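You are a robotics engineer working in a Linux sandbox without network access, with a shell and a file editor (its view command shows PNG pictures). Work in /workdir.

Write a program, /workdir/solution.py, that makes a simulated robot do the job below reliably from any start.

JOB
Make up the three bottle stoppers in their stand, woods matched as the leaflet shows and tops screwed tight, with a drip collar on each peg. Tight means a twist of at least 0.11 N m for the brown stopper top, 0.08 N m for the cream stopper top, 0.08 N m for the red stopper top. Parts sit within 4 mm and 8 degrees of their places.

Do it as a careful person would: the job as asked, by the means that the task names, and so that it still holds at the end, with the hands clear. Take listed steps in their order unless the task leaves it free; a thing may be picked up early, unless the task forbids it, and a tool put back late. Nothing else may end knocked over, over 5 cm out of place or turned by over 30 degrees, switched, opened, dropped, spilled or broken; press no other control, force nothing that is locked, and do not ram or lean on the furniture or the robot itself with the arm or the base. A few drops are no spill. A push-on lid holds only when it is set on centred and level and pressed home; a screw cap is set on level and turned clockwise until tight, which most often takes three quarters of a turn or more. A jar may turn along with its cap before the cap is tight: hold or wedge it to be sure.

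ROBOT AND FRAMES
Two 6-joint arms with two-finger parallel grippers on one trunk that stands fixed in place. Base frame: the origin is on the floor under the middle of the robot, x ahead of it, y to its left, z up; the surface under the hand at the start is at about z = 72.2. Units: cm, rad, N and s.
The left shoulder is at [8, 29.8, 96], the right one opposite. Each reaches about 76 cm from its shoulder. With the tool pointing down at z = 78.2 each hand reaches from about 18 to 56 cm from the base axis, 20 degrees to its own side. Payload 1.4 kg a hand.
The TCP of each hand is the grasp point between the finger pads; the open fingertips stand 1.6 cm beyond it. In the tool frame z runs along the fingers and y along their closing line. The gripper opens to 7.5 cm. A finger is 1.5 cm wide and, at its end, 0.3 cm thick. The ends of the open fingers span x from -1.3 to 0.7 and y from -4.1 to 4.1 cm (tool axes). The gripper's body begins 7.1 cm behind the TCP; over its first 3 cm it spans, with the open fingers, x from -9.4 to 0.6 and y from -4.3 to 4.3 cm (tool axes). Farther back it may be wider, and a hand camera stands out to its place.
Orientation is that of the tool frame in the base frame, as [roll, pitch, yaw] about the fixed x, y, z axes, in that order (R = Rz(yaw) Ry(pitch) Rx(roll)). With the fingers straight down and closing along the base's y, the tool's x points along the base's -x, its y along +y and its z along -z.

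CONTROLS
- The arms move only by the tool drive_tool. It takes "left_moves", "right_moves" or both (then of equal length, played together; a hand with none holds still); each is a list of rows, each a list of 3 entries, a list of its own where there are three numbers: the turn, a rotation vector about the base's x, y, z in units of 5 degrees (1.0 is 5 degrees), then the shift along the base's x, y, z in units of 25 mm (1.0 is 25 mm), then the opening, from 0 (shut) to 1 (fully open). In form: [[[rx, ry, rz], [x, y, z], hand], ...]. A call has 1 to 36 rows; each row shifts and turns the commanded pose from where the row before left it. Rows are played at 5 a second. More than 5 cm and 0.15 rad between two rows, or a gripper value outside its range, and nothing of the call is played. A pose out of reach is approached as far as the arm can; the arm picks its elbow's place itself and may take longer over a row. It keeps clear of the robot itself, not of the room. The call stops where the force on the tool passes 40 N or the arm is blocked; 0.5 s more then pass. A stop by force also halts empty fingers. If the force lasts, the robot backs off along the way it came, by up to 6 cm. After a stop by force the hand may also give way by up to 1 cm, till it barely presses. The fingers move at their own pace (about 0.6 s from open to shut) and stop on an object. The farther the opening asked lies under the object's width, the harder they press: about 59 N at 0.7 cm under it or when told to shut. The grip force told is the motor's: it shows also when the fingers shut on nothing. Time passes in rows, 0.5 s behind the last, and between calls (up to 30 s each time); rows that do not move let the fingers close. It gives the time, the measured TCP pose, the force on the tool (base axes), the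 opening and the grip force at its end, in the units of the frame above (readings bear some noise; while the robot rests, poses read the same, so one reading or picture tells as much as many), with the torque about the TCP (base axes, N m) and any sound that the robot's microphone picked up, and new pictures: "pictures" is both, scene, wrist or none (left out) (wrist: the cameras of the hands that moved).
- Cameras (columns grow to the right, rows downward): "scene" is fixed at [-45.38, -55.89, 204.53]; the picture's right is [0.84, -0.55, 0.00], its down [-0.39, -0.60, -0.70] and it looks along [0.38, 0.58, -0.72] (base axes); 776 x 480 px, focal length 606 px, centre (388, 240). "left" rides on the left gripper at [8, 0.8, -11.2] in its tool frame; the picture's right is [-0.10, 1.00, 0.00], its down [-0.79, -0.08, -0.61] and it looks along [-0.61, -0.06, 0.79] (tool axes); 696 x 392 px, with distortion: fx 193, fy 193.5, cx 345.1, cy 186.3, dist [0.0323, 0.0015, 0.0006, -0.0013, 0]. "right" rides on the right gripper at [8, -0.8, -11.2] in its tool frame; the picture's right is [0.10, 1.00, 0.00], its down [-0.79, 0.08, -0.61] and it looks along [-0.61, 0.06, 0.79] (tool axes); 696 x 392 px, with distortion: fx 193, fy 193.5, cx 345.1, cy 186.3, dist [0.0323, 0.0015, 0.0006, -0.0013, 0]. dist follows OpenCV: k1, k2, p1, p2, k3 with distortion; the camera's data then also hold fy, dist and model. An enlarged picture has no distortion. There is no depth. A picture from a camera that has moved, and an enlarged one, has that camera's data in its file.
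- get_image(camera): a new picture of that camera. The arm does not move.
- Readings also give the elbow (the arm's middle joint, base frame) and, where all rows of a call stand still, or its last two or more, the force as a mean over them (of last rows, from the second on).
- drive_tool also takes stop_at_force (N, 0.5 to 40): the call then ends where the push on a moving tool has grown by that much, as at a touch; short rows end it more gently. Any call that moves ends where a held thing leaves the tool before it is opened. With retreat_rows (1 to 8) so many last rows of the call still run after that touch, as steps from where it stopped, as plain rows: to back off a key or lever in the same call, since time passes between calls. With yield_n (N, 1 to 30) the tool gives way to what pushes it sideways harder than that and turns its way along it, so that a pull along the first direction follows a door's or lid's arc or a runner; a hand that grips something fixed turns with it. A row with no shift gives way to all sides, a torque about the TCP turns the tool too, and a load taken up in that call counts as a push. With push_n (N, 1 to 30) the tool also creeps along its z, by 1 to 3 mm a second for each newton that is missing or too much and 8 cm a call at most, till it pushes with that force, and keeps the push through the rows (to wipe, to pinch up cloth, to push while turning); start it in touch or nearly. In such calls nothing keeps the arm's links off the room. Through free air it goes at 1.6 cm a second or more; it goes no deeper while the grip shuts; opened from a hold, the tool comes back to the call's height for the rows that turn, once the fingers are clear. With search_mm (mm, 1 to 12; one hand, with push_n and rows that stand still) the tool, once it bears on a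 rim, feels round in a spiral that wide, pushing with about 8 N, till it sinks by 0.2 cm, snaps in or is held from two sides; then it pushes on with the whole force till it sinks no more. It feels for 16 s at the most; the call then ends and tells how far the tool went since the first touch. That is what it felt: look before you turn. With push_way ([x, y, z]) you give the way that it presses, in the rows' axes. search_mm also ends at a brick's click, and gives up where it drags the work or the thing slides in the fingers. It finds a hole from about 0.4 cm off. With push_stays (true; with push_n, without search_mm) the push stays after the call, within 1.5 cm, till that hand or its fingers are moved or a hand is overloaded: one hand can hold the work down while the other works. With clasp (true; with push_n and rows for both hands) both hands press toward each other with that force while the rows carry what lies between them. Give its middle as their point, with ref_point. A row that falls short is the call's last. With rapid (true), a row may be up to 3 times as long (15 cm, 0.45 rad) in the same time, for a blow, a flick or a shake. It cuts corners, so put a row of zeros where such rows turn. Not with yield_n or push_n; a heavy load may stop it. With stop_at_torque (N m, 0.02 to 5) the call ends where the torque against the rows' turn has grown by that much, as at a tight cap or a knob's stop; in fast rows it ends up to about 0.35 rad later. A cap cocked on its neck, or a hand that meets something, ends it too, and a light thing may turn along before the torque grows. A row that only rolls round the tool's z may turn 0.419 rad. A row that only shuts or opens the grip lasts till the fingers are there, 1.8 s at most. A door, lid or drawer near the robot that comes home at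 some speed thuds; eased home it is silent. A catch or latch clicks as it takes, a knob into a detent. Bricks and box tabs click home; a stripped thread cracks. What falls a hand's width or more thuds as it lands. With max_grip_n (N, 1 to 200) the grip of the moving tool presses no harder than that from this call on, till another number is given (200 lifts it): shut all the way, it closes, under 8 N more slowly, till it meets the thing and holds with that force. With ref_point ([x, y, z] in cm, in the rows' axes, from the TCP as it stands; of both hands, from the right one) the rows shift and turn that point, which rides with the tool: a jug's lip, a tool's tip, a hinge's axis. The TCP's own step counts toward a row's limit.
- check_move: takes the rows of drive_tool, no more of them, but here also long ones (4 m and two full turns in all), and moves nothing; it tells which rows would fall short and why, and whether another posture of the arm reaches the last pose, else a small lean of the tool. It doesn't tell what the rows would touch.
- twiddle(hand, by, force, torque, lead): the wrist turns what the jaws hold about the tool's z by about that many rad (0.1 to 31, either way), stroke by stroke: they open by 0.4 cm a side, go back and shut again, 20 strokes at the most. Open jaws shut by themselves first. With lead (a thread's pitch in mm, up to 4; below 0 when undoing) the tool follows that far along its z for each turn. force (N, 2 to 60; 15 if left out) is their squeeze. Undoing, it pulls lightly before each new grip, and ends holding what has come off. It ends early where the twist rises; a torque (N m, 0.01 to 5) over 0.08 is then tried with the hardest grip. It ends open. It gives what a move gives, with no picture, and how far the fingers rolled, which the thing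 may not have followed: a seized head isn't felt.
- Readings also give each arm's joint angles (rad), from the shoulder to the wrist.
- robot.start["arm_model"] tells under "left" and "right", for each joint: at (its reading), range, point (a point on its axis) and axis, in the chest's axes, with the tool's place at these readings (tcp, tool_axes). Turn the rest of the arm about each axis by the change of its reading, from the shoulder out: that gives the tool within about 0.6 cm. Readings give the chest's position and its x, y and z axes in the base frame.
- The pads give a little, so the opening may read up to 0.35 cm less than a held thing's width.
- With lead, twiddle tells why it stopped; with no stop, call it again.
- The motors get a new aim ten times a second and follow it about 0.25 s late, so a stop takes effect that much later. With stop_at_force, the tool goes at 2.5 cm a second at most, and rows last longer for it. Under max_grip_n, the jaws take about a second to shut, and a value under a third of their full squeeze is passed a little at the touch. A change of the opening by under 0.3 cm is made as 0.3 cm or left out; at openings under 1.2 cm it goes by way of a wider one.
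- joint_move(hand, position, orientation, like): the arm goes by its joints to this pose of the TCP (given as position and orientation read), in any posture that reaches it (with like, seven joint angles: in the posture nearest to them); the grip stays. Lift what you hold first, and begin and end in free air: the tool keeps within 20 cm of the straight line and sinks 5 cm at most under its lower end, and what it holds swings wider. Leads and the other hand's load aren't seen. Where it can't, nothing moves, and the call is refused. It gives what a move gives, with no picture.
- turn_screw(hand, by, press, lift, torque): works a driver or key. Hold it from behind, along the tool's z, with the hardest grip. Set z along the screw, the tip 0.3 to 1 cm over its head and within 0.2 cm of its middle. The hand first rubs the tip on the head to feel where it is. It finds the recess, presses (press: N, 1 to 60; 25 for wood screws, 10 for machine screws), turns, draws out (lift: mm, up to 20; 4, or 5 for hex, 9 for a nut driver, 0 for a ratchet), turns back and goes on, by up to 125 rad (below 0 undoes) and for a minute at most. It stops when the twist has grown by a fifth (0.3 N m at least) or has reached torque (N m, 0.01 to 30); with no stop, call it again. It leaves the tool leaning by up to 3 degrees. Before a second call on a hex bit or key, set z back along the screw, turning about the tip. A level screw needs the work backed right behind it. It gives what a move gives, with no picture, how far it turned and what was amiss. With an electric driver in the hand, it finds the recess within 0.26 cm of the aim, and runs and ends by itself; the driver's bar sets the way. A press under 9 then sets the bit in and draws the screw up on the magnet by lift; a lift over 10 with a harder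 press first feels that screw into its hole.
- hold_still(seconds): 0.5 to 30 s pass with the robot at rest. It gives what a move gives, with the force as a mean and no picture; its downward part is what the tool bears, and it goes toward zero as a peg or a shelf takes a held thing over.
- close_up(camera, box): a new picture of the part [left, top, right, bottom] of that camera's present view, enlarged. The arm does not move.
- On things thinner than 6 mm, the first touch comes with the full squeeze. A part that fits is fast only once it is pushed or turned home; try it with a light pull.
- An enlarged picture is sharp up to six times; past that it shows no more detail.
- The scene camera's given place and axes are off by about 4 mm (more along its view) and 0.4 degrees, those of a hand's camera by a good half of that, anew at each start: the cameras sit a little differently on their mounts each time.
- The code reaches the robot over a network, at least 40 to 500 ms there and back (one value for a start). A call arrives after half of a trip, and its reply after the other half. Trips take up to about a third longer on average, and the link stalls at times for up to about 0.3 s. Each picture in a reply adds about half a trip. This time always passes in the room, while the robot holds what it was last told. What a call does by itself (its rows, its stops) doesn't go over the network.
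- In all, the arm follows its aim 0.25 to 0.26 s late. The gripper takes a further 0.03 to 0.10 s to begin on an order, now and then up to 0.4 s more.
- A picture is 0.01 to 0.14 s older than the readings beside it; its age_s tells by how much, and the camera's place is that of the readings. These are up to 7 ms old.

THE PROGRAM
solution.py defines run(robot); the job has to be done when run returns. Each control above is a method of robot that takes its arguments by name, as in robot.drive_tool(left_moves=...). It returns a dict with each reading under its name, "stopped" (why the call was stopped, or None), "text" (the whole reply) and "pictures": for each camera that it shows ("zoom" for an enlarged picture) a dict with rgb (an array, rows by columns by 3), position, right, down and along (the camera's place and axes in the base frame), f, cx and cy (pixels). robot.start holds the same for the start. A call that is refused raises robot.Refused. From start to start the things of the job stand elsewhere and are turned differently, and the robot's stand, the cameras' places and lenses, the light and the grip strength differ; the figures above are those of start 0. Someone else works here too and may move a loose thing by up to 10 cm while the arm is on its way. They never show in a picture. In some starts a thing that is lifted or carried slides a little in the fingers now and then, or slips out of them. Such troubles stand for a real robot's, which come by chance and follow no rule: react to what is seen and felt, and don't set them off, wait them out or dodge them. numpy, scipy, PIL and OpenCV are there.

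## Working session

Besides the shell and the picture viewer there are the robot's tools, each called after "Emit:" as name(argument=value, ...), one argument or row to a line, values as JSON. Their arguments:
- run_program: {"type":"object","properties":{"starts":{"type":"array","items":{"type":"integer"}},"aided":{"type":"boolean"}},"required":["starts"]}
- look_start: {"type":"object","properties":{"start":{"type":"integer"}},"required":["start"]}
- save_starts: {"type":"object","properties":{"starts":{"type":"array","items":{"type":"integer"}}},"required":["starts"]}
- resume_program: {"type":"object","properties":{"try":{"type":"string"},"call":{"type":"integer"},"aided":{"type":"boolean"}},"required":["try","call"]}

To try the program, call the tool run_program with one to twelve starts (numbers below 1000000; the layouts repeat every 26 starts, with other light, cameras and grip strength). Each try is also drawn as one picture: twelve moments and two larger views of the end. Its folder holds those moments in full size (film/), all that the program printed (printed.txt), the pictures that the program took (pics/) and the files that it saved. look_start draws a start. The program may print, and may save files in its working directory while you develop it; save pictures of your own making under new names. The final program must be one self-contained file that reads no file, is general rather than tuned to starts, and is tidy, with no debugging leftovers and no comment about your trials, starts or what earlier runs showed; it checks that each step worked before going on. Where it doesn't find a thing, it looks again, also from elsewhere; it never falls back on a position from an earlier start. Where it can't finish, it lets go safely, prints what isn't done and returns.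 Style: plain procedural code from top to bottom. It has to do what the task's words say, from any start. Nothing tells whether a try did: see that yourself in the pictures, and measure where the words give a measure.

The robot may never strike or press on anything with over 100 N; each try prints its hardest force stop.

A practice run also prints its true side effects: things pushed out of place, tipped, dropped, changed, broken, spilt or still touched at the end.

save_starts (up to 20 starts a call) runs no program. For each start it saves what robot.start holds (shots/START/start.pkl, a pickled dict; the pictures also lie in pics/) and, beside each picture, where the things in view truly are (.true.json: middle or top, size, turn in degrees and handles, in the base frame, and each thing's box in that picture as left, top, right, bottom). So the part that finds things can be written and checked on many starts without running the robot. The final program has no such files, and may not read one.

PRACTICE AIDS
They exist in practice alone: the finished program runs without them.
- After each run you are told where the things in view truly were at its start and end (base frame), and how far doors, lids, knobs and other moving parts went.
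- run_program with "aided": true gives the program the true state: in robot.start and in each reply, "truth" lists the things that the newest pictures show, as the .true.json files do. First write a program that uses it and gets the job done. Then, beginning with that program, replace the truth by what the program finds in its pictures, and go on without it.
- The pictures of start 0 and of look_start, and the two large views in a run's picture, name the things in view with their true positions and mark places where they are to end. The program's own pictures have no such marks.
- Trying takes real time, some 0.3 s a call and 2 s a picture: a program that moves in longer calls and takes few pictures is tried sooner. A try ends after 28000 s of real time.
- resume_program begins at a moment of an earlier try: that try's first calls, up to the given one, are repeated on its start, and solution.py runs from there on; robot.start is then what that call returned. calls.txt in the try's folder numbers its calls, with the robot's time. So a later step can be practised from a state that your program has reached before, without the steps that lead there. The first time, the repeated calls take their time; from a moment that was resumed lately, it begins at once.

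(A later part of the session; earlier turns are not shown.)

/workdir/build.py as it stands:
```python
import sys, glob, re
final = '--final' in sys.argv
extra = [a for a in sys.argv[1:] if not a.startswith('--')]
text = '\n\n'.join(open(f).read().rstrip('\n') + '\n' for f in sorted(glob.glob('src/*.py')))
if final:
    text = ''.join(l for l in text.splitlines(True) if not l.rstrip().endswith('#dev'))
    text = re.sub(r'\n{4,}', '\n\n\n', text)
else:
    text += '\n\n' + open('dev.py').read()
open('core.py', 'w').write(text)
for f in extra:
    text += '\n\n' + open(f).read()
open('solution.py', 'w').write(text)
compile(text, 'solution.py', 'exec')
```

```bash
cd /workdir; ls; ls runs; wc -l src/*.py dev.py exp1.py build.py
```

```text
ba.py
build.py
core.py
dev.py
errm.py
errm2.py
errm3.py
exp1.py
kin0.py
lib0.py
pics
runs
shots
solution.py
src
start0
track.pkl
track0.py
track2.pkl
v
vis0.py
002_start1
004_start5
005_start16
005_start2
005_start5
006_start5
007_start16
007_start25
  278 src/a_base.py
  233 src/b_vision.py
   22 dev.py
   38 exp1.py
   14 build.py
  585 total
```

```bash
cd /workdir; cat src/a_base.py
```

```text
"""Makes up three bottle stoppers in their stand and puts a drip collar on each peg.

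Lengths are in cm. Unless said otherwise, places are in the board frame: its origin is the middle of the
parts board's top face, x points away from the robot, y to its left and z up. The hand cameras tie each
arm to that frame: every picture of the board, rack and stand refines a model of the arm's errors.
"""
import itertools
import math

import cv2
import numpy as np

UP = np.array([0.0, 0.0, 1.0])
SIDE = {'left': 1.0, 'right': -1.0}
OTHER = {'left': 'right', 'right': 'left'}

# The robot: joint ranges, and what a hand carries, in tool axes.
JOINT_LOW = np.array([-2.58, -1.53, 0.42, -1.535, 0.035, -2.059])
JOINT_HIGH = np.array([3.01, 2.05, 3.05, 1.535, 3.106, 2.059])
WRIST_TO_TCP = np.array([4.4, 0.0, 16.63])
POINTING_DOWN = np.diag([-1.0, 1.0, -1.0])
FULL_OPENING = 7.5

# The furniture of the job.
BOARD_HEIGHT = 73.4
TABLE = -1.2
BOARD = (np.array([-16.0, -40.0, TABLE]), np.array([16.0, 40.0, 0.0]))
RACK = (np.array([-8.8, 20.7, 0.0]), np.array([8.8, 24.3, 4.0]))
STAND = (np.array([-4.0, -13.5, 0.0]), np.array([4.0, 13.5, 4.2]))
HOLES = {'left': 5.8, 'middle': 0.0, 'right': -5.8}
PEGS = {'left': 11.0, 'right': -11.0}

world = {}
arms = {}


class Trouble(Exception):
    """A step did not work out; the caller looks again and tries anew."""


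# ---------------------------------------------------------------- geometry

def unit(v):
    return v / (np.linalg.norm(v, axis=-1, keepdims=True) + 1e-12)


def rotation(vector):
    return cv2.Rodrigues(np.array(vector, float))[0]


def rotation_vector(matrix):
    skew = np.array([matrix[2, 1] - matrix[1, 2], matrix[0, 2] - matrix[2, 0], matrix[1, 0] - matrix[0, 1]])
    if np.trace(matrix) < -0.99:
        return cv2.Rodrigues(np.array(matrix))[0].ravel()
    return unit(skew) * math.atan2(np.linalg.norm(skew), np.trace(matrix) - 1)


def about_x(a):
    return np.array([[1, 0, 0], [0, math.cos(a), -math.sin(a)], [0, math.sin(a), math.cos(a)]])


def about_y(a):
    return np.array([[math.cos(a), 0, math.sin(a)], [0, 1, 0], [-math.sin(a), 0, math.cos(a)]])


def about_z(a):
    return np.array([[math.cos(a), -math.sin(a), 0], [math.sin(a), math.cos(a), 0], [0, 0, 1]])


def tool_axes(heading, lean):
    """Tool axes with a level closing line; the fingers lean from straight down toward the heading (degrees)."""
    return about_z(math.radians(heading)) @ about_y(-math.radians(lean)) @ POINTING_DOWN


def direction(heading, tilt):
    """The unit vector that is tilted from straight up toward the heading (degrees)."""
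    return about_z(math.radians(heading)) @ about_y(math.radians(tilt)) @ UP


def angle_between(a, b):
    return math.degrees(math.atan2(np.linalg.norm(np.cross(a, b)), np.dot(a, b)))


def swing(a, b):
    """The shortest rotation that takes direction a to direction b."""
    pivot = np.cross(a, b)
    if np.linalg.norm(pivot) < 1e-6:
        pivot = np.cross(a, [0.3, 0.9, 0.1])
    return rotation(unit(pivot) * math.radians(angle_between(a, b)))


def compose(a, b):
    """Pose b, given in frame a. A pose is a pair of a position and a matrix of axes."""
    return a[0] + a[1] @ b[0], a[1] @ b[1]


def inverse(a):
    return -a[1].T @ a[0], a[1].T


def shifted(pose, step):
    return pose[0] + step, pose[1]


def turned(pose, point, matrix):
    return point + matrix @ (pose[0] - point), matrix @ pose[1]


def difference(a, b):
    """The shift and the rotation vector that lead from pose a to pose b."""
    return np.r_[b[0] - a[0], rotation_vector(b[1] @ a[1].T)]


def nudged(pose, change):
    return pose[0] + change[:3], rotation(change[3:6]) @ pose[1]


def surface_height(point):
    return 0.0 if abs(point[0]) < BOARD[1][0] and abs(point[1]) < BOARD[1][1] else TABLE


# ---------------------------------------------------------------- the arms' kinematics and errors

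def link_frames(hand, q, errors=None):
    """The frames from the arm's foot to its TCP; errors holds a small shift and turn ahead of each joint."""
    side = SIDE[hand]
    links = [(about_z(-side * q[0]), (2, 0, 0)), (about_y(q[1]), (0, 0, 26.4)),
             (about_y(q[2] - math.pi / 2), (24.5, 0, 6)), (about_y(q[3] - math.pi / 2), (0, 0, -7.4)),
             (about_x(side * (q[4] - math.pi / 2)), (0, 0, 0)), (about_z(side * q[5]) @ POINTING_DOWN, WRIST_TO_TCP)]
    position, axes = np.array([6, 30 * side, 96.0]), np.eye(3)
    frames = []
    for i, (turn, offset) in enumerate(links):
        if errors is not None:
            position, axes = position + axes @ errors[i, :3], axes @ rotation(errors[i, 3:])
        frames.append((position, axes))
        axes = axes @ turn
        position = position + axes @ offset
    return frames + [(position, axes)]


def solve_joints(hand, pose):
    """The joint angles for a pose as the motors read it, or None beyond the arm's length."""
    side = SIDE[hand]
    wrist = pose[0] - pose[1] @ WRIST_TO_TCP - (6, 30 * side, 96.0)
    swivel = math.atan2(wrist[1], wrist[0])
    m = about_z(-swivel) @ pose[1] @ POINTING_DOWN
    pitch, yaw, roll = math.atan2(m[0, 2], m[2, 2]), math.asin(np.clip(-m[1, 2], -1, 1)), math.atan2(m[1, 0], m[1, 1])
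    out = math.hypot(wrist[0], wrist[1]) - 2 + 7.4 * math.sin(pitch)
    high = wrist[2] + 7.4 * math.cos(pitch)
    forearm = math.hypot(24.5, 6)
    bend = (out ** 2 + high ** 2 - 26.4 ** 2 - forearm ** 2) / (2 * 26.4 * forearm)
    if abs(bend) > 1:
        return None
    shoulder = math.atan2(out, high) - math.atan2(forearm * math.sqrt(1 - bend ** 2), 26.4 + forearm * bend)
    elbow = math.acos(bend) + math.atan2(6, 24.5)
    return np.array([-side * swivel, shoulder, elbow, pitch + math.pi - shoulder - elbow,
                     side * yaw + math.pi / 2, side * roll])


def joint_room(q):
    return -1.0 if q is None else min((q - JOINT_LOW).min(), (JOINT_HIGH - q).min())


def correction(hand, q):
    """The pose that takes what the motors read at these angles to the true place in the board frame."""
    return compose(link_frames(hand, q, arms[hand]['errors'])[-1], inverse(link_frames(hand, q)[-1]))


def reach(hand, pose, passes=3):
    """The joint angles and the reading that bring the TCP truly to a pose; the angles are None out of reach."""
    reading = compose(inverse(correction(hand, arms[hand]['q'])), pose)
    q = solve_joints(hand, reading)
    if q is None:
        inward = unit((np.array([6, 30 * SIDE[hand], 96.0]) - reading[0]) * (1, 1, 0))
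        q = solve_joints(hand, shifted(reading, 3 * inward))
    for _ in range(passes):
        if q is None:
            break
        reading = compose(inverse(correction(hand, q)), pose)
        q = solve_joints(hand, reading)
    return q, reading


def tool_pose(hand):
    return compose(correction(hand, arms[hand]['q']), arms[hand]['reading'])


def expected_eye(hand, q, given):
    """The true pose of a hand camera whose given pose was read at q, and how it depends on the errors."""
    errors = arms[hand]['errors']
    frames = link_frames(hand, q, errors)
    position, axes = compose(frames[-1], compose(inverse(link_frames(hand, q)[-1]), given))
    tool = frames[-1][1]
    position, axes = position + tool @ errors[6, :3], rotation(tool @ errors[6, 3:]) @ axes
    slopes = np.zeros((6, 7, 6))
    for i, (origin, frame) in enumerate(frames[:-1] + [(position, tool)]):
        slopes[:3, i, :3] = frame if i else np.eye(3)
        slopes[:3, i, 3:] = np.cross(frame.T, position - origin).T
        slopes[3:, i, 3:] = frame
    return (position, axes), slopes.reshape(6, 42)


def calibrate(hand):
    """Fits the arm's errors to the camera poses that were measured so far; later ones count for more."""
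    arm = arms[hand]
    spread = np.tile([0.12, 0.12, 0.12, 0.008, 0.008, 0.008], (7, 1))
    spread[0] = 30, 30, 1.0, 0.008, 0.008, 0.3
    spread[3, 4], spread[4, 3], spread[5, 5] = 0.06, 0.04, 0.07
    spread[6] = *arm['mount_spread'], 0.005, 0.005, 0.005
    mean = np.zeros((7, 6))
    mean[0, :3] = -45, 0, -BOARD_HEIGHT
    mean[6, :3] = arm['mount']
    for _ in range(3 if len(arm['sightings']) < 8 else 1):
        matrix = np.diag(spread.ravel() ** -2.0)
        vector = matrix @ (mean - arm['errors']).ravel()
        for age, (q, given, seen, information) in enumerate(arm['sightings'][::-1]):
            eye, slopes = expected_eye(hand, q, given)
            noise = np.diag([0.03 ** 2] * 3 + [0.0012 ** 2] * 3) * (1 + age / 6)
            weight = np.linalg.inv(np.linalg.inv(information) + noise)
            miss = difference(eye, seen)
            weight /= 1 + (miss @ weight @ miss) / 40 * (len(arm['sightings']) >= 8)
            matrix += slopes.T @ weight @ slopes
            vector += slopes.T @ weight @ miss
        arm['errors'] = arm['errors'] + np.linalg.solve(matrix, vector).reshape(7, 6)


# ---------------------------------------------------------------- talking to the robot

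def take_readings(reply):
    for hand, arm in arms.items():
        if hand + '_position' in reply:
            roll, pitch, yaw = reply[hand + '_orientation']
            arm['reading'] = np.array(reply[hand + '_position'], float), about_z(yaw) @ about_y(pitch) @ about_x(roll)
            arm['q'] = np.delete(np.array(reply[hand + '_joint angles'], float), 2)
            arm['width'] = reply[hand + '_width']


def call(control, **arguments):
    try:
        reply = getattr(world['robot'], control)(**arguments)
    except world['robot'].Refused as refusal:
        raise Trouble(f'{control} was refused: {refusal}') from refusal
    take_readings(reply)
    dev_call(control, arguments, reply)  #dev
    return reply


def begin(robot):
    world.clear()
    world.update(robot=robot, stand=(np.array([6.0, 0.0, 0.0]), np.eye(3)), parts=[], views=[], leaflet=None)
    for hand in SIDE:
        errors = np.zeros((7, 6))
        errors[0, :3] = -45, 0, -BOARD_HEIGHT
        arms[hand] = dict(errors=errors, sightings=[], mount=np.zeros(3), mount_spread=np.full(3, 0.25),
                          opening=FULL_OPENING, held=None, tint=np.zeros(3))
    take_readings(robot.start)
    for arm in arms.values():
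        arm['aim'] = arm['reading']


def drive(hand, readings, pace=1.0, rests=1, **options):
    """Drives the aim through poses given as readings; tells the reply of the last call."""
    arm = arms[hand]
    grip = float(np.clip(arm['opening'] / FULL_OPENING, 0, 1))
    steps, aim = [], arm['aim']
    for reading in readings:
        change = difference(aim, reading)
        count = math.ceil(max(np.linalg.norm(change[:3]) / 3.5, np.linalg.norm(change[3:]) / 0.13, 1e-6) / pace)
        steps += [change / count] * count
        aim = reading
    steps += [np.zeros(6)] * rests
    rows = [[(s[3:] / math.radians(5)).tolist(), (s[:3] / 2.5).tolist(), grip] for s in steps]
    for first in range(0, len(rows), 36):
        reply = call('drive_tool', pictures='none', **{hand + '_moves': rows[first:first + 36]}, **options)
        if reply['stopped']:
            break
    arm['aim'] = arm['reading'] if reply['stopped'] or 'push_n' in options or 'yield_n' in options else aim
    return reply
```

```bash
cd /workdir; cat src/b_vision.py; cat dev.py; cat exp1.py; cat build.py
```

```text
# ---------------------------------------------------------------- cameras

def make_view(picture):
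    u, _, v = np.linalg.svd(np.array([picture['right'], picture['down'], picture['along']], float).T)
    return dict(eye=(np.array(picture['position'], float), u @ v), rgb=picture['rgb'],
                focal=np.array([picture['f'], picture.get('fy', picture['f'])]),
                centre=np.array([picture['cx'], picture['cy']]), lens=np.array(picture.get('dist', [0.0] * 5)),
                smooth=cv2.GaussianBlur(picture['rgb'].astype(np.float32), (0, 0), 0.8),
                blocked=np.zeros(picture['rgb'].shape[:2], np.uint8))


def bend_rays(view, x, y):
    k1, k2, p1, p2 = view['lens'][:4]
    r2 = x * x + y * y
    gain = 1 + k1 * r2 + k2 * r2 * r2
    return x * gain + 2 * p1 * x * y + p2 * (r2 + 2 * x * x), y * gain + p1 * (r2 + 2 * y * y) + 2 * p2 * x * y


def project(view, points, eye=None):
    position, axes = eye or view['eye']
    local = (points - position) @ axes
    depth = np.maximum(local[..., 2], 0.25 * np.linalg.norm(local, axis=-1))
    return np.stack(bend_rays(view, local[..., 0] / depth, local[..., 1] / depth), -1) * view['focal'] + view['centre']


def rays(view, pixels):
    goal = (pixels - view['centre']) / view['focal']
    flat = goal.copy()
    for _ in range(12):
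        flat += 0.7 * (goal - np.stack(bend_rays(view, flat[..., 0], flat[..., 1]), -1))
    return unit(np.concatenate([flat, np.ones_like(flat[..., :1])], -1) @ view['eye'][1].T)


def sample(image, pixels):
    flat = pixels.reshape(-1, 2).astype(np.float32)
    rows = np.resize(flat, (len(flat) // 512 + 1, 512, 2)) if len(flat) else np.zeros((1, 512, 2), np.float32)
    values = cv2.remap(image, rows[..., 0], rows[..., 1], cv2.INTER_LINEAR, borderMode=cv2.BORDER_REPLICATE)
    return values.reshape(-1, *image.shape[2:])[:len(flat)].reshape(*pixels.shape[:-1], *image.shape[2:])


def in_picture(view, points):
    pixels = project(view, points)
    high, wide = view['blocked'].shape
    inside = (pixels > 3).all(-1) & (pixels < (wide - 4, high - 4)).all(-1)
    return inside & (sample(view['blocked'], pixels) == 0)


def behind_box(origin, points, box):
    with np.errstate(divide='ignore', invalid='ignore'):
        a, b = (box[0] + 0.05 - origin) / (points - origin), (box[1] - 0.05 - origin) / (points - origin)
    enter, leave = np.minimum(a, b).max(-1), np.maximum(a, b).min(-1)
    return (enter < leave) & (enter < 0.995) & (leave > 0)


def in_sight(view, points):
    """Which points the picture shows, with the hand, the board, the rack and the stand in the way."""
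    origin = view['eye'][0]
    place, axes = world['stand']
    hidden = behind_box(origin, points, RACK) | behind_box(origin, points, BOARD)
    return in_picture(view, points) & ~hidden & ~behind_box((origin - place) @ axes, (points - place) @ axes, STAND)


def hand_view(hand, picture):
    """A hand camera's picture, placed by the arm's model, with the pixels that the gripper covers marked."""
    view = make_view(picture)
    arm = arms[hand]
    view.update(hand=hand, q=arm['q'], given=view['eye'], width=arm['width'], tool=tool_pose(hand))
    view['eye'] = expected_eye(hand, arm['q'], view['given'])[0]
    half = arm['width'] / 2
    solids = [list(itertools.product((1.6, -9.4), (-6.3, 6.3), (-5.7, -9.0))),
              list(itertools.product((1.0, -8.0), (-4.5, 4.5), (-9.0, -14.0)))]
    for side in (-1, 1):
        solids.append([(x, side * (half + out), z) for x, z, thick in
                       ((0.9, 1.8, 0.5), (-0.7, 1.8, 0.5), (0.9, -4.5, 2.6), (0.9, -6.0, 2.6)) for out in (0.0, thick)])
    for corners in solids:
        pixels = project(view, view['tool'][0] + np.array(corners) @ view['tool'][1].T)
        cv2.fillConvexPoly(view['blocked'], cv2.convexHull(np.round(pixels).astype(np.int32)), 255)
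    return view


def photograph(hand):
    return hand_view(hand, call('get_image', camera=hand)['pictures'][hand])


def close_up(view, point, radius):
    """An enlarged picture round a point, taken from where the view was taken."""
    size = np.array(view['blocked'].shape[::-1], float)
    half = size / size[1] * np.clip(1.15 * radius * view['focal'][0] / np.linalg.norm(point - view['eye'][0])
                                    / (unit(point - view['eye'][0]) @ view['eye'][1][:, 2]) ** 2, size[1] / 12, size[1] / 3)
    middle = np.clip(project(view, point), half, size - half)
    box = [int(round(v)) for v in (*(middle - half), *(middle + half))]
    zoom = hand_view(view['hand'], call('close_up', camera=view['hand'], box=box)['pictures']['zoom'])
    return zoom


# ---------------------------------------------------------------- edges

def edge_normals(view, points, tangents):
    pixels = project(view, points)
    along = unit(project(view, points + 0.02 * tangents) - pixels)
    return pixels, np.stack([along[:, 1], -along[:, 0]], -1)


def find_edges(view, pixels, normals, span):
    """How far along each normal the likeliest edge lies within span pixels, and how strong it is."""
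    offsets = np.arange(-math.ceil(span) - 1, math.ceil(span) + 1.1, 0.5)
    along = np.stack([-normals[:, 1], normals[:, 0]], -1)[:, None]
    line = pixels[:, None] + offsets[None, :, None] * normals[:, None]
    profile = sum(sample(view['smooth'], line + k * along) for k in (-1.5, 0, 1.5)) / 3
    steep = np.linalg.norm(profile[:, 2:] - profile[:, :-2], axis=2) * 100 / (50 + profile[:, 1:-1].mean(2))
    before, here, after = steep[:, :-2], steep[:, 1:-1], steep[:, 2:]
    offsets = offsets[2:-2]
    merit = np.minimum(here, 25) * (here >= before) * (here > after) * np.exp(-(offsets / span) ** 2)
    pick = np.arange(len(pixels)), merit.argmax(1)
    finer = 0.25 * (before[pick] - after[pick]) / np.minimum(before[pick] - 2 * here[pick] + after[pick], -1e-6)
    return offsets[pick[1]] + np.clip(finer, -0.5, 0.5), here[pick] * (merit[pick] > 0)


def robust_step(slopes, offsets, trust, scale, stiffness, pull):
    """The change that moves a model onto its edges, heeding strays little, and what the edges tell of it."""
    change = np.zeros(len(pull))
    for _ in range(5):
        weight = trust / (1 + ((offsets - slopes @ change) / scale) ** 2)
        information = slopes.T @ (slopes * weight[:, None])
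        change = np.linalg.solve(information + stiffness, slopes.T @ (weight * offsets) + stiffness @ pull)
    return change, information, offsets - slopes @ change


def box_edges(box, step):
    """Rows of point, tangent and the two faces' normals along the edges of a box, but for its foot."""
    rows = []
    for axis, ends in itertools.product(range(3), itertools.product((0, 1), repeat=2)):
        across = [i for i in range(3) if i != axis]
        if across[1] == 2 and ends[1] == 0:
            continue
        count = max(1, int((box[1][axis] - box[0][axis]) / step))
        for share in (np.arange(count) + 0.5) / count:
            point = box[0] + share * (box[1] - box[0])
            point[across] = [box[end][i] for i, end in zip(across, ends)]
            rows.append(np.r_[point, np.eye(3)[axis], np.ravel([np.eye(3)[i] * (2 * e - 1) for i, e in zip(across, ends)])])
    return np.array(rows)


def hole_edges(centre, radius):
    return np.array([np.r_[centre + radius * direction(a, 90), direction(a + 90, 90), UP, UP] for a in range(0, 360, 24)])


BOARD_EDGES = np.vstack([box_edges(BOARD, 1.0), box_edges(RACK, 0.8)]
                        + [hole_edges(np.array([x, 22.5, 4.0]), 0.98) for x in (-7, 0, 7)])
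STAND_EDGES = np.vstack([box_edges(STAND, 0.6)] + [hole_edges(np.array([0, y, 4.2]), 0.95) for y in HOLES.values()])


def stand_edges():
    place, axes = world['stand']
    edges = (STAND_EDGES.reshape(-1, 3) @ axes.T).reshape(-1, 12)
    edges[:, :3] += place
    return edges


def visible_edges(view, edges):
    back = unit(view['eye'][0] - edges[:, :3])
    facing = np.maximum((back * edges[:, 6:9]).sum(1), (back * edges[:, 9:]).sum(1))
    return edges[(facing > 0.05) & in_sight(view, edges[:, :3])]


def track(view, spans, spread):
    """Moves the view's eye till the furniture fits the picture; tells the number and share of edges met."""
    first = view['eye']
    everything = np.vstack([BOARD_EDGES, stand_edges()])
    stiffness = np.diag([spread ** -2] * 3 + [(spread / 20) ** -2] * 3)
    for span in spans:
        edges = visible_edges(view, everything)
        if len(edges) < 25:
            return 0, 0.0, None
        pixels, normals = edge_normals(view, edges[:, :3], edges[:, 3:6])
        offsets, strength = find_edges(view, pixels, normals, span)
        slopes = np.stack([((project(view, edges[:, :3], nudged(view['eye'], 1e-4 * e)) - pixels) * normals).sum(1)
                           for e in np.eye(6)], 1) / 1e-4
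        change, information, rest = robust_step(slopes, offsets, 1.0 * (strength > 4), 0.17 * span, stiffness,
                                                difference(view['eye'], first))
        view['eye'] = nudged(view['eye'], change)
    met = (strength > 4) & (np.abs(rest) < 0.7)
    return met.sum(), met.mean(), information + np.diag([0.1] * 3 + [10] * 3)


def best_eyes(view, eyes, blur, count):
    """Those of the candidate poses of the camera from which the furniture's edges fall on strong gradients."""
    soft = cv2.GaussianBlur(view['smooth'], (0, 0), blur) * blur
    gradient = np.dstack([cv2.Sobel(soft, -1, 1, 0), cv2.Sobel(soft, -1, 0, 1)]) * (view['blocked'] == 0)[..., None]
    gradient[[0, -1]], gradient[:, [0, -1]] = 0, 0
    edges = np.vstack([BOARD_EDGES, stand_edges()])[::2]
    scores = []
    for eye in eyes:
        back = eye[0] - edges[:, :3]
        front = edges[np.maximum((back * edges[:, 6:9]).sum(1), (back * edges[:, 9:]).sum(1)) > 0]
        pixels, normals = edge_normals(dict(view, eye=eye), front[:, :3], front[:, 3:6])
        across = sample(gradient[..., :3], pixels) * normals[:, :1] + sample(gradient[..., 3:], pixels) * normals[:, 1:]
        scores.append(np.minimum(np.linalg.norm(across, axis=1), 120).sum())
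    return [eyes[i] for i in np.argsort(scores)[::-1][:count]]


def sight(view, eyes=None):
    """Measures where a hand's picture was taken from and refines the arm's model with it."""
    hand, expected = view['hand'], view['eye']
    trials = []
    for eye in eyes or [expected]:
        view['eye'] = eye
        trials.append((*(track(view, (12, 12, 8, 8, 6, 5, 4, 3, 2, 2), 3.0) if eyes else track(view, (4, 3, 2, 2), 0.3)),
                       view['eye']))
    count, share, information, view['eye'] = max(trials, key=lambda trial: trial[0] * trial[1])
    good = count > 40 and share > 0.5
    dev_log('sight', hand, count, round(share, 2), difference(expected, view['eye']) * [1, 1, 1, 57, 57, 57])  #dev
    if good:
        arms[hand]['sightings'] = arms[hand]['sightings'][-59:] + [(view['q'], view['given'], view['eye'], information)]
        calibrate(hand)
    view.update(eye=expected_eye(hand, view['q'], view['given'])[0], tool=tool_pose(hand))
    return good


def find_board(view):
    """Finds the board in a hand's first picture, wherever it lies and whatever the wrist's errors are."""
    tcp = view['tool'][0]
    eyes = [shifted(turned(view['eye'], tcp, about_z(yaw)), np.array([x, y, 0])) for yaw in np.arange(-0.2, 0.21, 0.08)
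            for x in np.arange(-15, 15.1, 2) for y in np.arange(-20, 20.1, 2)]
    eyes = [turned(eye, eye[0] + tcp - view['eye'][0], rotation(turn)) for eye in best_eyes(view, eyes, 5, 30)
            for turn in itertools.product((-0.06, 0, 0.06), (-0.07, 0, 0.07), (-0.03, 0, 0.03))]
    return sight(view, best_eyes(view, eyes, 3, 8))


def sight_roughly(view):
    eyes = [turned(view['eye'], view['tool'][0], rotation(turn))
            for turn in itertools.product(np.arange(-0.06, 0.07, 0.03), repeat=3)]
    return sight(view, [view['eye']] + best_eyes(view, eyes, 2.5, 2))
import pickle as _pickle, time as _time, os as _os
np.set_printoptions(precision=2, suppress=True, linewidth=220)
_dev = dict(n=0, time=0, truth=None, t0=_time.time(), quiet=False)
def dev_log(*a):
    s = ' '.join(str(np.round(x, 2)) if isinstance(x, (float, np.floating)) else str(x) for x in a)
    if 'robot' not in world or world['robot'] is None or getattr(world['robot'], 'offline', False):
        if not _dev['quiet']: print(s)
        return
    with open('log.txt', 'a') as f: f.write(f"[{_dev['n']} {_dev['time']:.0f}s] {s}\n")
def dev_call(control, arguments, reply):
    _dev['n'] += 1
    _dev['time'] = reply.get('time', _dev['time'])
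    if reply.get('truth'): _dev['truth'] = reply['truth']
    extra = [l for l in reply['text'].split('\n') if not l.startswith(('time', 'left', 'right', 'chest', 'pictures', 'truth')) and 'times; it has' not in l and l.strip()]
    if reply['stopped'] or extra: dev_log('  call', control, {k: v for k, v in arguments.items() if 'moves' not in k and k != 'pictures'}, 'STOPPED' if reply['stopped'] else '', reply['stopped'], '|'.join(extra)[:400])
def dev_slim(view):
    return {k: (cv2.imencode('.png', v)[1] if k in ('rgb', 'blocked') else v) for k, v in view.items() if k not in ('smooth', 'cache')}
def dev_fat(view):
    v = dict(view); v['rgb'] = cv2.imdecode(v['rgb'], -1); v['blocked'] = cv2.imdecode(v['blocked'], -1)
    v['smooth'] = cv2.GaussianBlur(v['rgb'].astype(np.float32), (0, 0), 0.8); return v
def dev_save(name, obj):
    _pickle.dump(obj, open(name + '.pkl', 'wb'))
FIRST_LOOK = [(33, 17, 97, -15, 8), (30, 8, 97, -30, 5), (36, 26, 97, -25, 15)]
SURVEY = [(-7, 26, 21, -10, 5), (0, 36, 19, -40, 15), (4, 16, 19, 35, 25), (9, 27, 18, 5, 30), (5, 6, 19, -25, 30), (-6, 6, 20, -70, 10), (-9, 20, 20, 60, 5)]
def joint_path(hand, q):
    q0 = arms[hand]['q']; n = int(np.abs(q-q0).max()/0.1)+1
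    return [link_frames(hand, q0+(q-q0)*(i+1)/n)[-1] for i in range(n)]
def run(robot):
    begin(robot)
    truth = {}
    def note():
        for t in _dev['truth'] or []: truth[t['name'], tuple(t['centre'])] = t
    for hand in SIDE:
        s = SIDE[hand]
        drive(hand, joint_path(hand, solve_joints(hand, (np.array([22, 48*s, 97.]), tool_axes(35*s, 0)))))
    views = []
    for hand in SIDE:
        s = SIDE[hand]
        for x, y, z, h, l in FIRST_LOOK:
            drive(hand, joint_path(hand, solve_joints(hand, (np.array([x, y*s, z]), tool_axes(h*s, l)))))
            v = photograph(hand); note()
            t0 = _time.time()
            if find_board(v): break
        dev_log('found', _time.time()-t0, arms[hand]['errors'][0])
        views.append(v)
        for x, y, z, h, l in SURVEY:
            for more in range(0, 40, 5):
                q = reach(hand, (np.array([x, y*s, z]), tool_axes(h*s, l+more)))[0]
                if joint_room(q) > 0.05: break
            else:
                dev_log('skip'); continue
            drive(hand, joint_path(hand, q))
            v = photograph(hand); note()
            sight_roughly(v)
            views.append(v)
        drive(hand, joint_path(hand, solve_joints(hand, (np.array([22, 48*s, 97.]), tool_axes(35*s, 0)))))
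        dev_log(arms[hand]['errors']*[1,1,1,57,57,57])
    for v in views: v['eye'] = expected_eye(v['hand'], v['q'], v['given'])[0]
    sc = call('get_image', camera='scene')['pictures']['scene']; note()
    dev_save('survey', dict(views=[dev_slim(v) for v in views], arms=arms, truth=list(truth.values()), scene=sc))
import sys, glob, re
final = '--final' in sys.argv
extra = [a for a in sys.argv[1:] if not a.startswith('--')]
text = '\n\n'.join(open(f).read().rstrip('\n') + '\n' for f in sorted(glob.glob('src/*.py')))
if final:
    text = ''.join(l for l in text.splitlines(True) if not l.rstrip().endswith('#dev'))
    text = re.sub(r'\n{4,}', '\n\n\n', text)
else:
    text += '\n\n' + open('dev.py').read()
open('core.py', 'w').write(text)
for f in extra:
    text += '\n\n' + open(f).read()
open('solution.py', 'w').write(text)
compile(text, 'solution.py', 'exec')
```

View /workdir/start0/pics/000_scene.png

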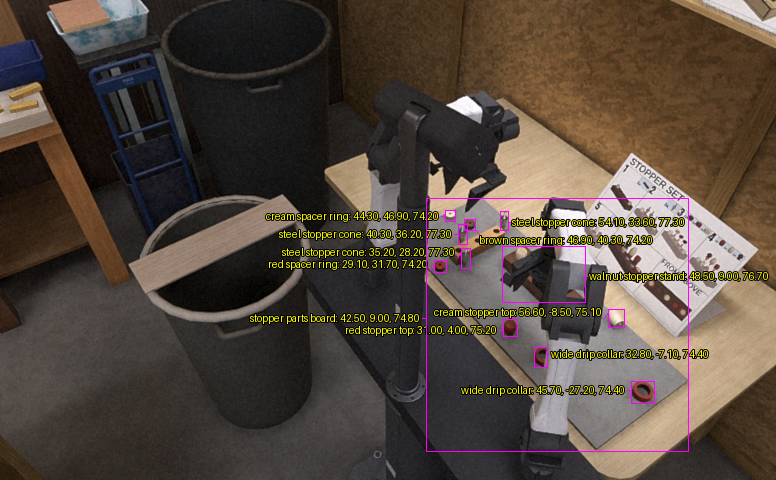

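```bash
cd /workdir; ls -R runs/007_start16 | head -50; ls shots/0 shots/0/pics; cat shots/0/pics/*scene.true.json | head -c 5000
```

```text
runs/007_start16:
calls.txt
film
film.png
pics
printed.txt
solution.py
survey.pkl

runs/007_start16/film:
00_0s.png
01_7s.png
02_28s.png
03_47s.png
04_57s.png
05_62s.png
06_83s.png
07_101s.png
08_111s.png
09_130s.png
10_136s.png
11_136s.png

runs/007_start16/pics:
000_left.json
000_left.png
000_right.json
000_right.png
000_scene.json
000_scene.png
005_left.json
005_left.png
008_left.json
008_left.png
010_left.json
010_left.png
013_left.json
013_left.png
015_left.json
015_left.png
018_left.json
018_left.png
020_left.json
020_left.png
023_left.json
023_left.png
027_right.json
027_right.png
030_right.json
030_right.png
shots/0:
pics
start.pkl

shots/0/pics:
000_left.json
000_left.png
000_left.true.json
000_right.json
000_right.png
000_right.true.json
000_scene.json
000_scene.png
000_scene.true.json
{"time_s": 0.0, "things": [{"name": "steel stopper cone", "centre": [54.1, 33.6, 77.3], "size": [2.5, 2.5, 7.9], "yaw": -18.0, "tilt": 0, "foot_top_z": [73.4, 81.3], "box": [500, 211, 508, 230]}, {"name": "cream spacer ring", "centre": [44.3, 46.9, 74.2], "size": [3.2, 3.0, 1.6], "yaw": -46.0, "tilt": 0, "foot_top_z": [73.4, 75.0], "box": [445, 210, 455, 221]}, {"name": "steel stopper cone", "centre": [40.3, 36.2, 77.3], "size": [2.5, 2.5, 7.9], "yaw": -43.0, "tilt": 0, "foot_top_z": [73.4, 81.3], "box": [458, 224, 467, 244]}, {"name": "red spacer ring", "centre": [29.1, 31.7, 74.2], "size": [3.2, 3.0, 1.6], "yaw": 33.0, "tilt": 0, "foot_top_z": [73.4, 75.0], "box": [434, 260, 446, 272]}, {"name": "steel stopper cone", "centre": [35.2, 28.2, 77.3], "size": [2.5, 2.5, 7.9], "yaw": 175.0, "tilt": 0, "foot_top_z": [73.4, 81.3], "box": [461, 248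, 470, 268]}, {"name": "brown spacer ring", "centre": [46.9, 40.3, 74.2], "size": [3.2, 3.0, 1.6], "yaw": -141.0, "tilt": 0, "foot_top_z": [73.4, 75.0], "box": [464, 219, 475, 230]}, {"name": "wide drip collar", "centre": [32.8, -7.1, 74.4], "size": [4.8, 4.8, 2.0], "yaw": 80.0, "tilt": 0, "foot_top_z": [73.4, 75.4], "box": [534, 347, 547, 367]}, {"name": "wide drip collar", "centre": [45.7, -27.2, 74.4], "size": [4.8, 4.8, 2.0], "yaw": -5.0, "tilt": 0, "foot_top_z": [73.4, 75.4], "box": [631, 381, 654, 403]}, {"name": "brown stopper top", "centre": [61.3, 18.2, 73.9], "size": [3.6, 3.6, 4.4], "yaw": 68.0, "tilt": 72, "foot_top_z": [70.9, 76.8]}, {"name": "cream stopper top", "centre": [56.6, -8.5, 75.1], "size": [3.4, 3.4, 4.9], "yaw": 32.0, "tilt": 90, "foot_top_z": [73.4, 76.8], "box": [608, 309, 624, 327]}, {"name": "red stopper top", "centre": [31.0, 4.0, 75.2], "size": [3.4, 3.4, 3.7], "yaw": 62.0, "tilt": 0, "foot_top_z": [73.4, 77.1], "box": [503, 319, 517, 336]}, {"name": "stopper parts board", "centre": [42.5, 9.0, 74.8], "size": [80.0, 32.0, 5.2], "yaw": -90.0, "tilt": 0, "foot_top_z": [72.2, 77.4], "box": [426, 198, 688, 451]}, {"name": "walnut stopper stand", "centre": [48.5, 9.0, 76.7], "size": [27.0, 8.0, 6.6], "yaw": -90.0, "tilt": 0, "foot_top_z": [73.4, 80.0], "box": [502, 246, 585, 302]}]}
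```

```bash
cd /workdir; python - <<'E'
import cv2,glob,numpy as np
fs=sorted(glob.glob('runs/007_start25/pics/0[0-9][0-9]_left.png'))[1:9]
im=[cv2.imread(f) for f in fs]
cv2.imwrite('v/m.png',np.vstack([np.hstack(im[i:i+2]) for i in range(0,8,2)]))
print(fs)
E
cat runs/007_start25/calls.txt | head -40
```

```text
['runs/007_start25/pics/005_left.png', 'runs/007_start25/pics/008_left.png', 'runs/007_start25/pics/010_left.png', 'runs/007_start25/pics/013_left.png', 'runs/007_start25/pics/015_left.png', 'runs/007_start25/pics/018_left.png', 'runs/007_start25/pics/020_left.png', 'runs/007_start25/pics/023_left.png']
1 1.9 s drive_tool
2 5.8 s drive_tool
3 9.4 s drive_tool
4 9.7 s get_image
5 27.1 s drive_tool
6 27.4 s get_image
7 31.1 s drive_tool
8 31.4 s get_image
9 36.6 s drive_tool
10 36.9 s get_image
11 40.5 s drive_tool
12 40.8 s get_image
13 44.4 s drive_tool
14 44.7 s get_image
15 48.1 s drive_tool
16 48.4 s get_image
17 54.3 s drive_tool
18 54.6 s get_image
19 59.6 s drive_tool
20 63.2 s drive_tool
21 63.5 s get_image
22 81.7 s drive_tool
23 82.0 s get_image
24 85.8 s drive_tool
25 86.1 s get_image
26 91.5 s drive_tool
27 91.8 s get_image
28 95.5 s drive_tool
29 95.8 s get_image
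30 99.5 s drive_tool
31 99.8 s get_image
32 103.1 s drive_tool
33 103.4 s get_image
34 109.2 s drive_tool
35 109.5 s get_image
36 114.3 s drive_tool
37 114.7 s get_image
```

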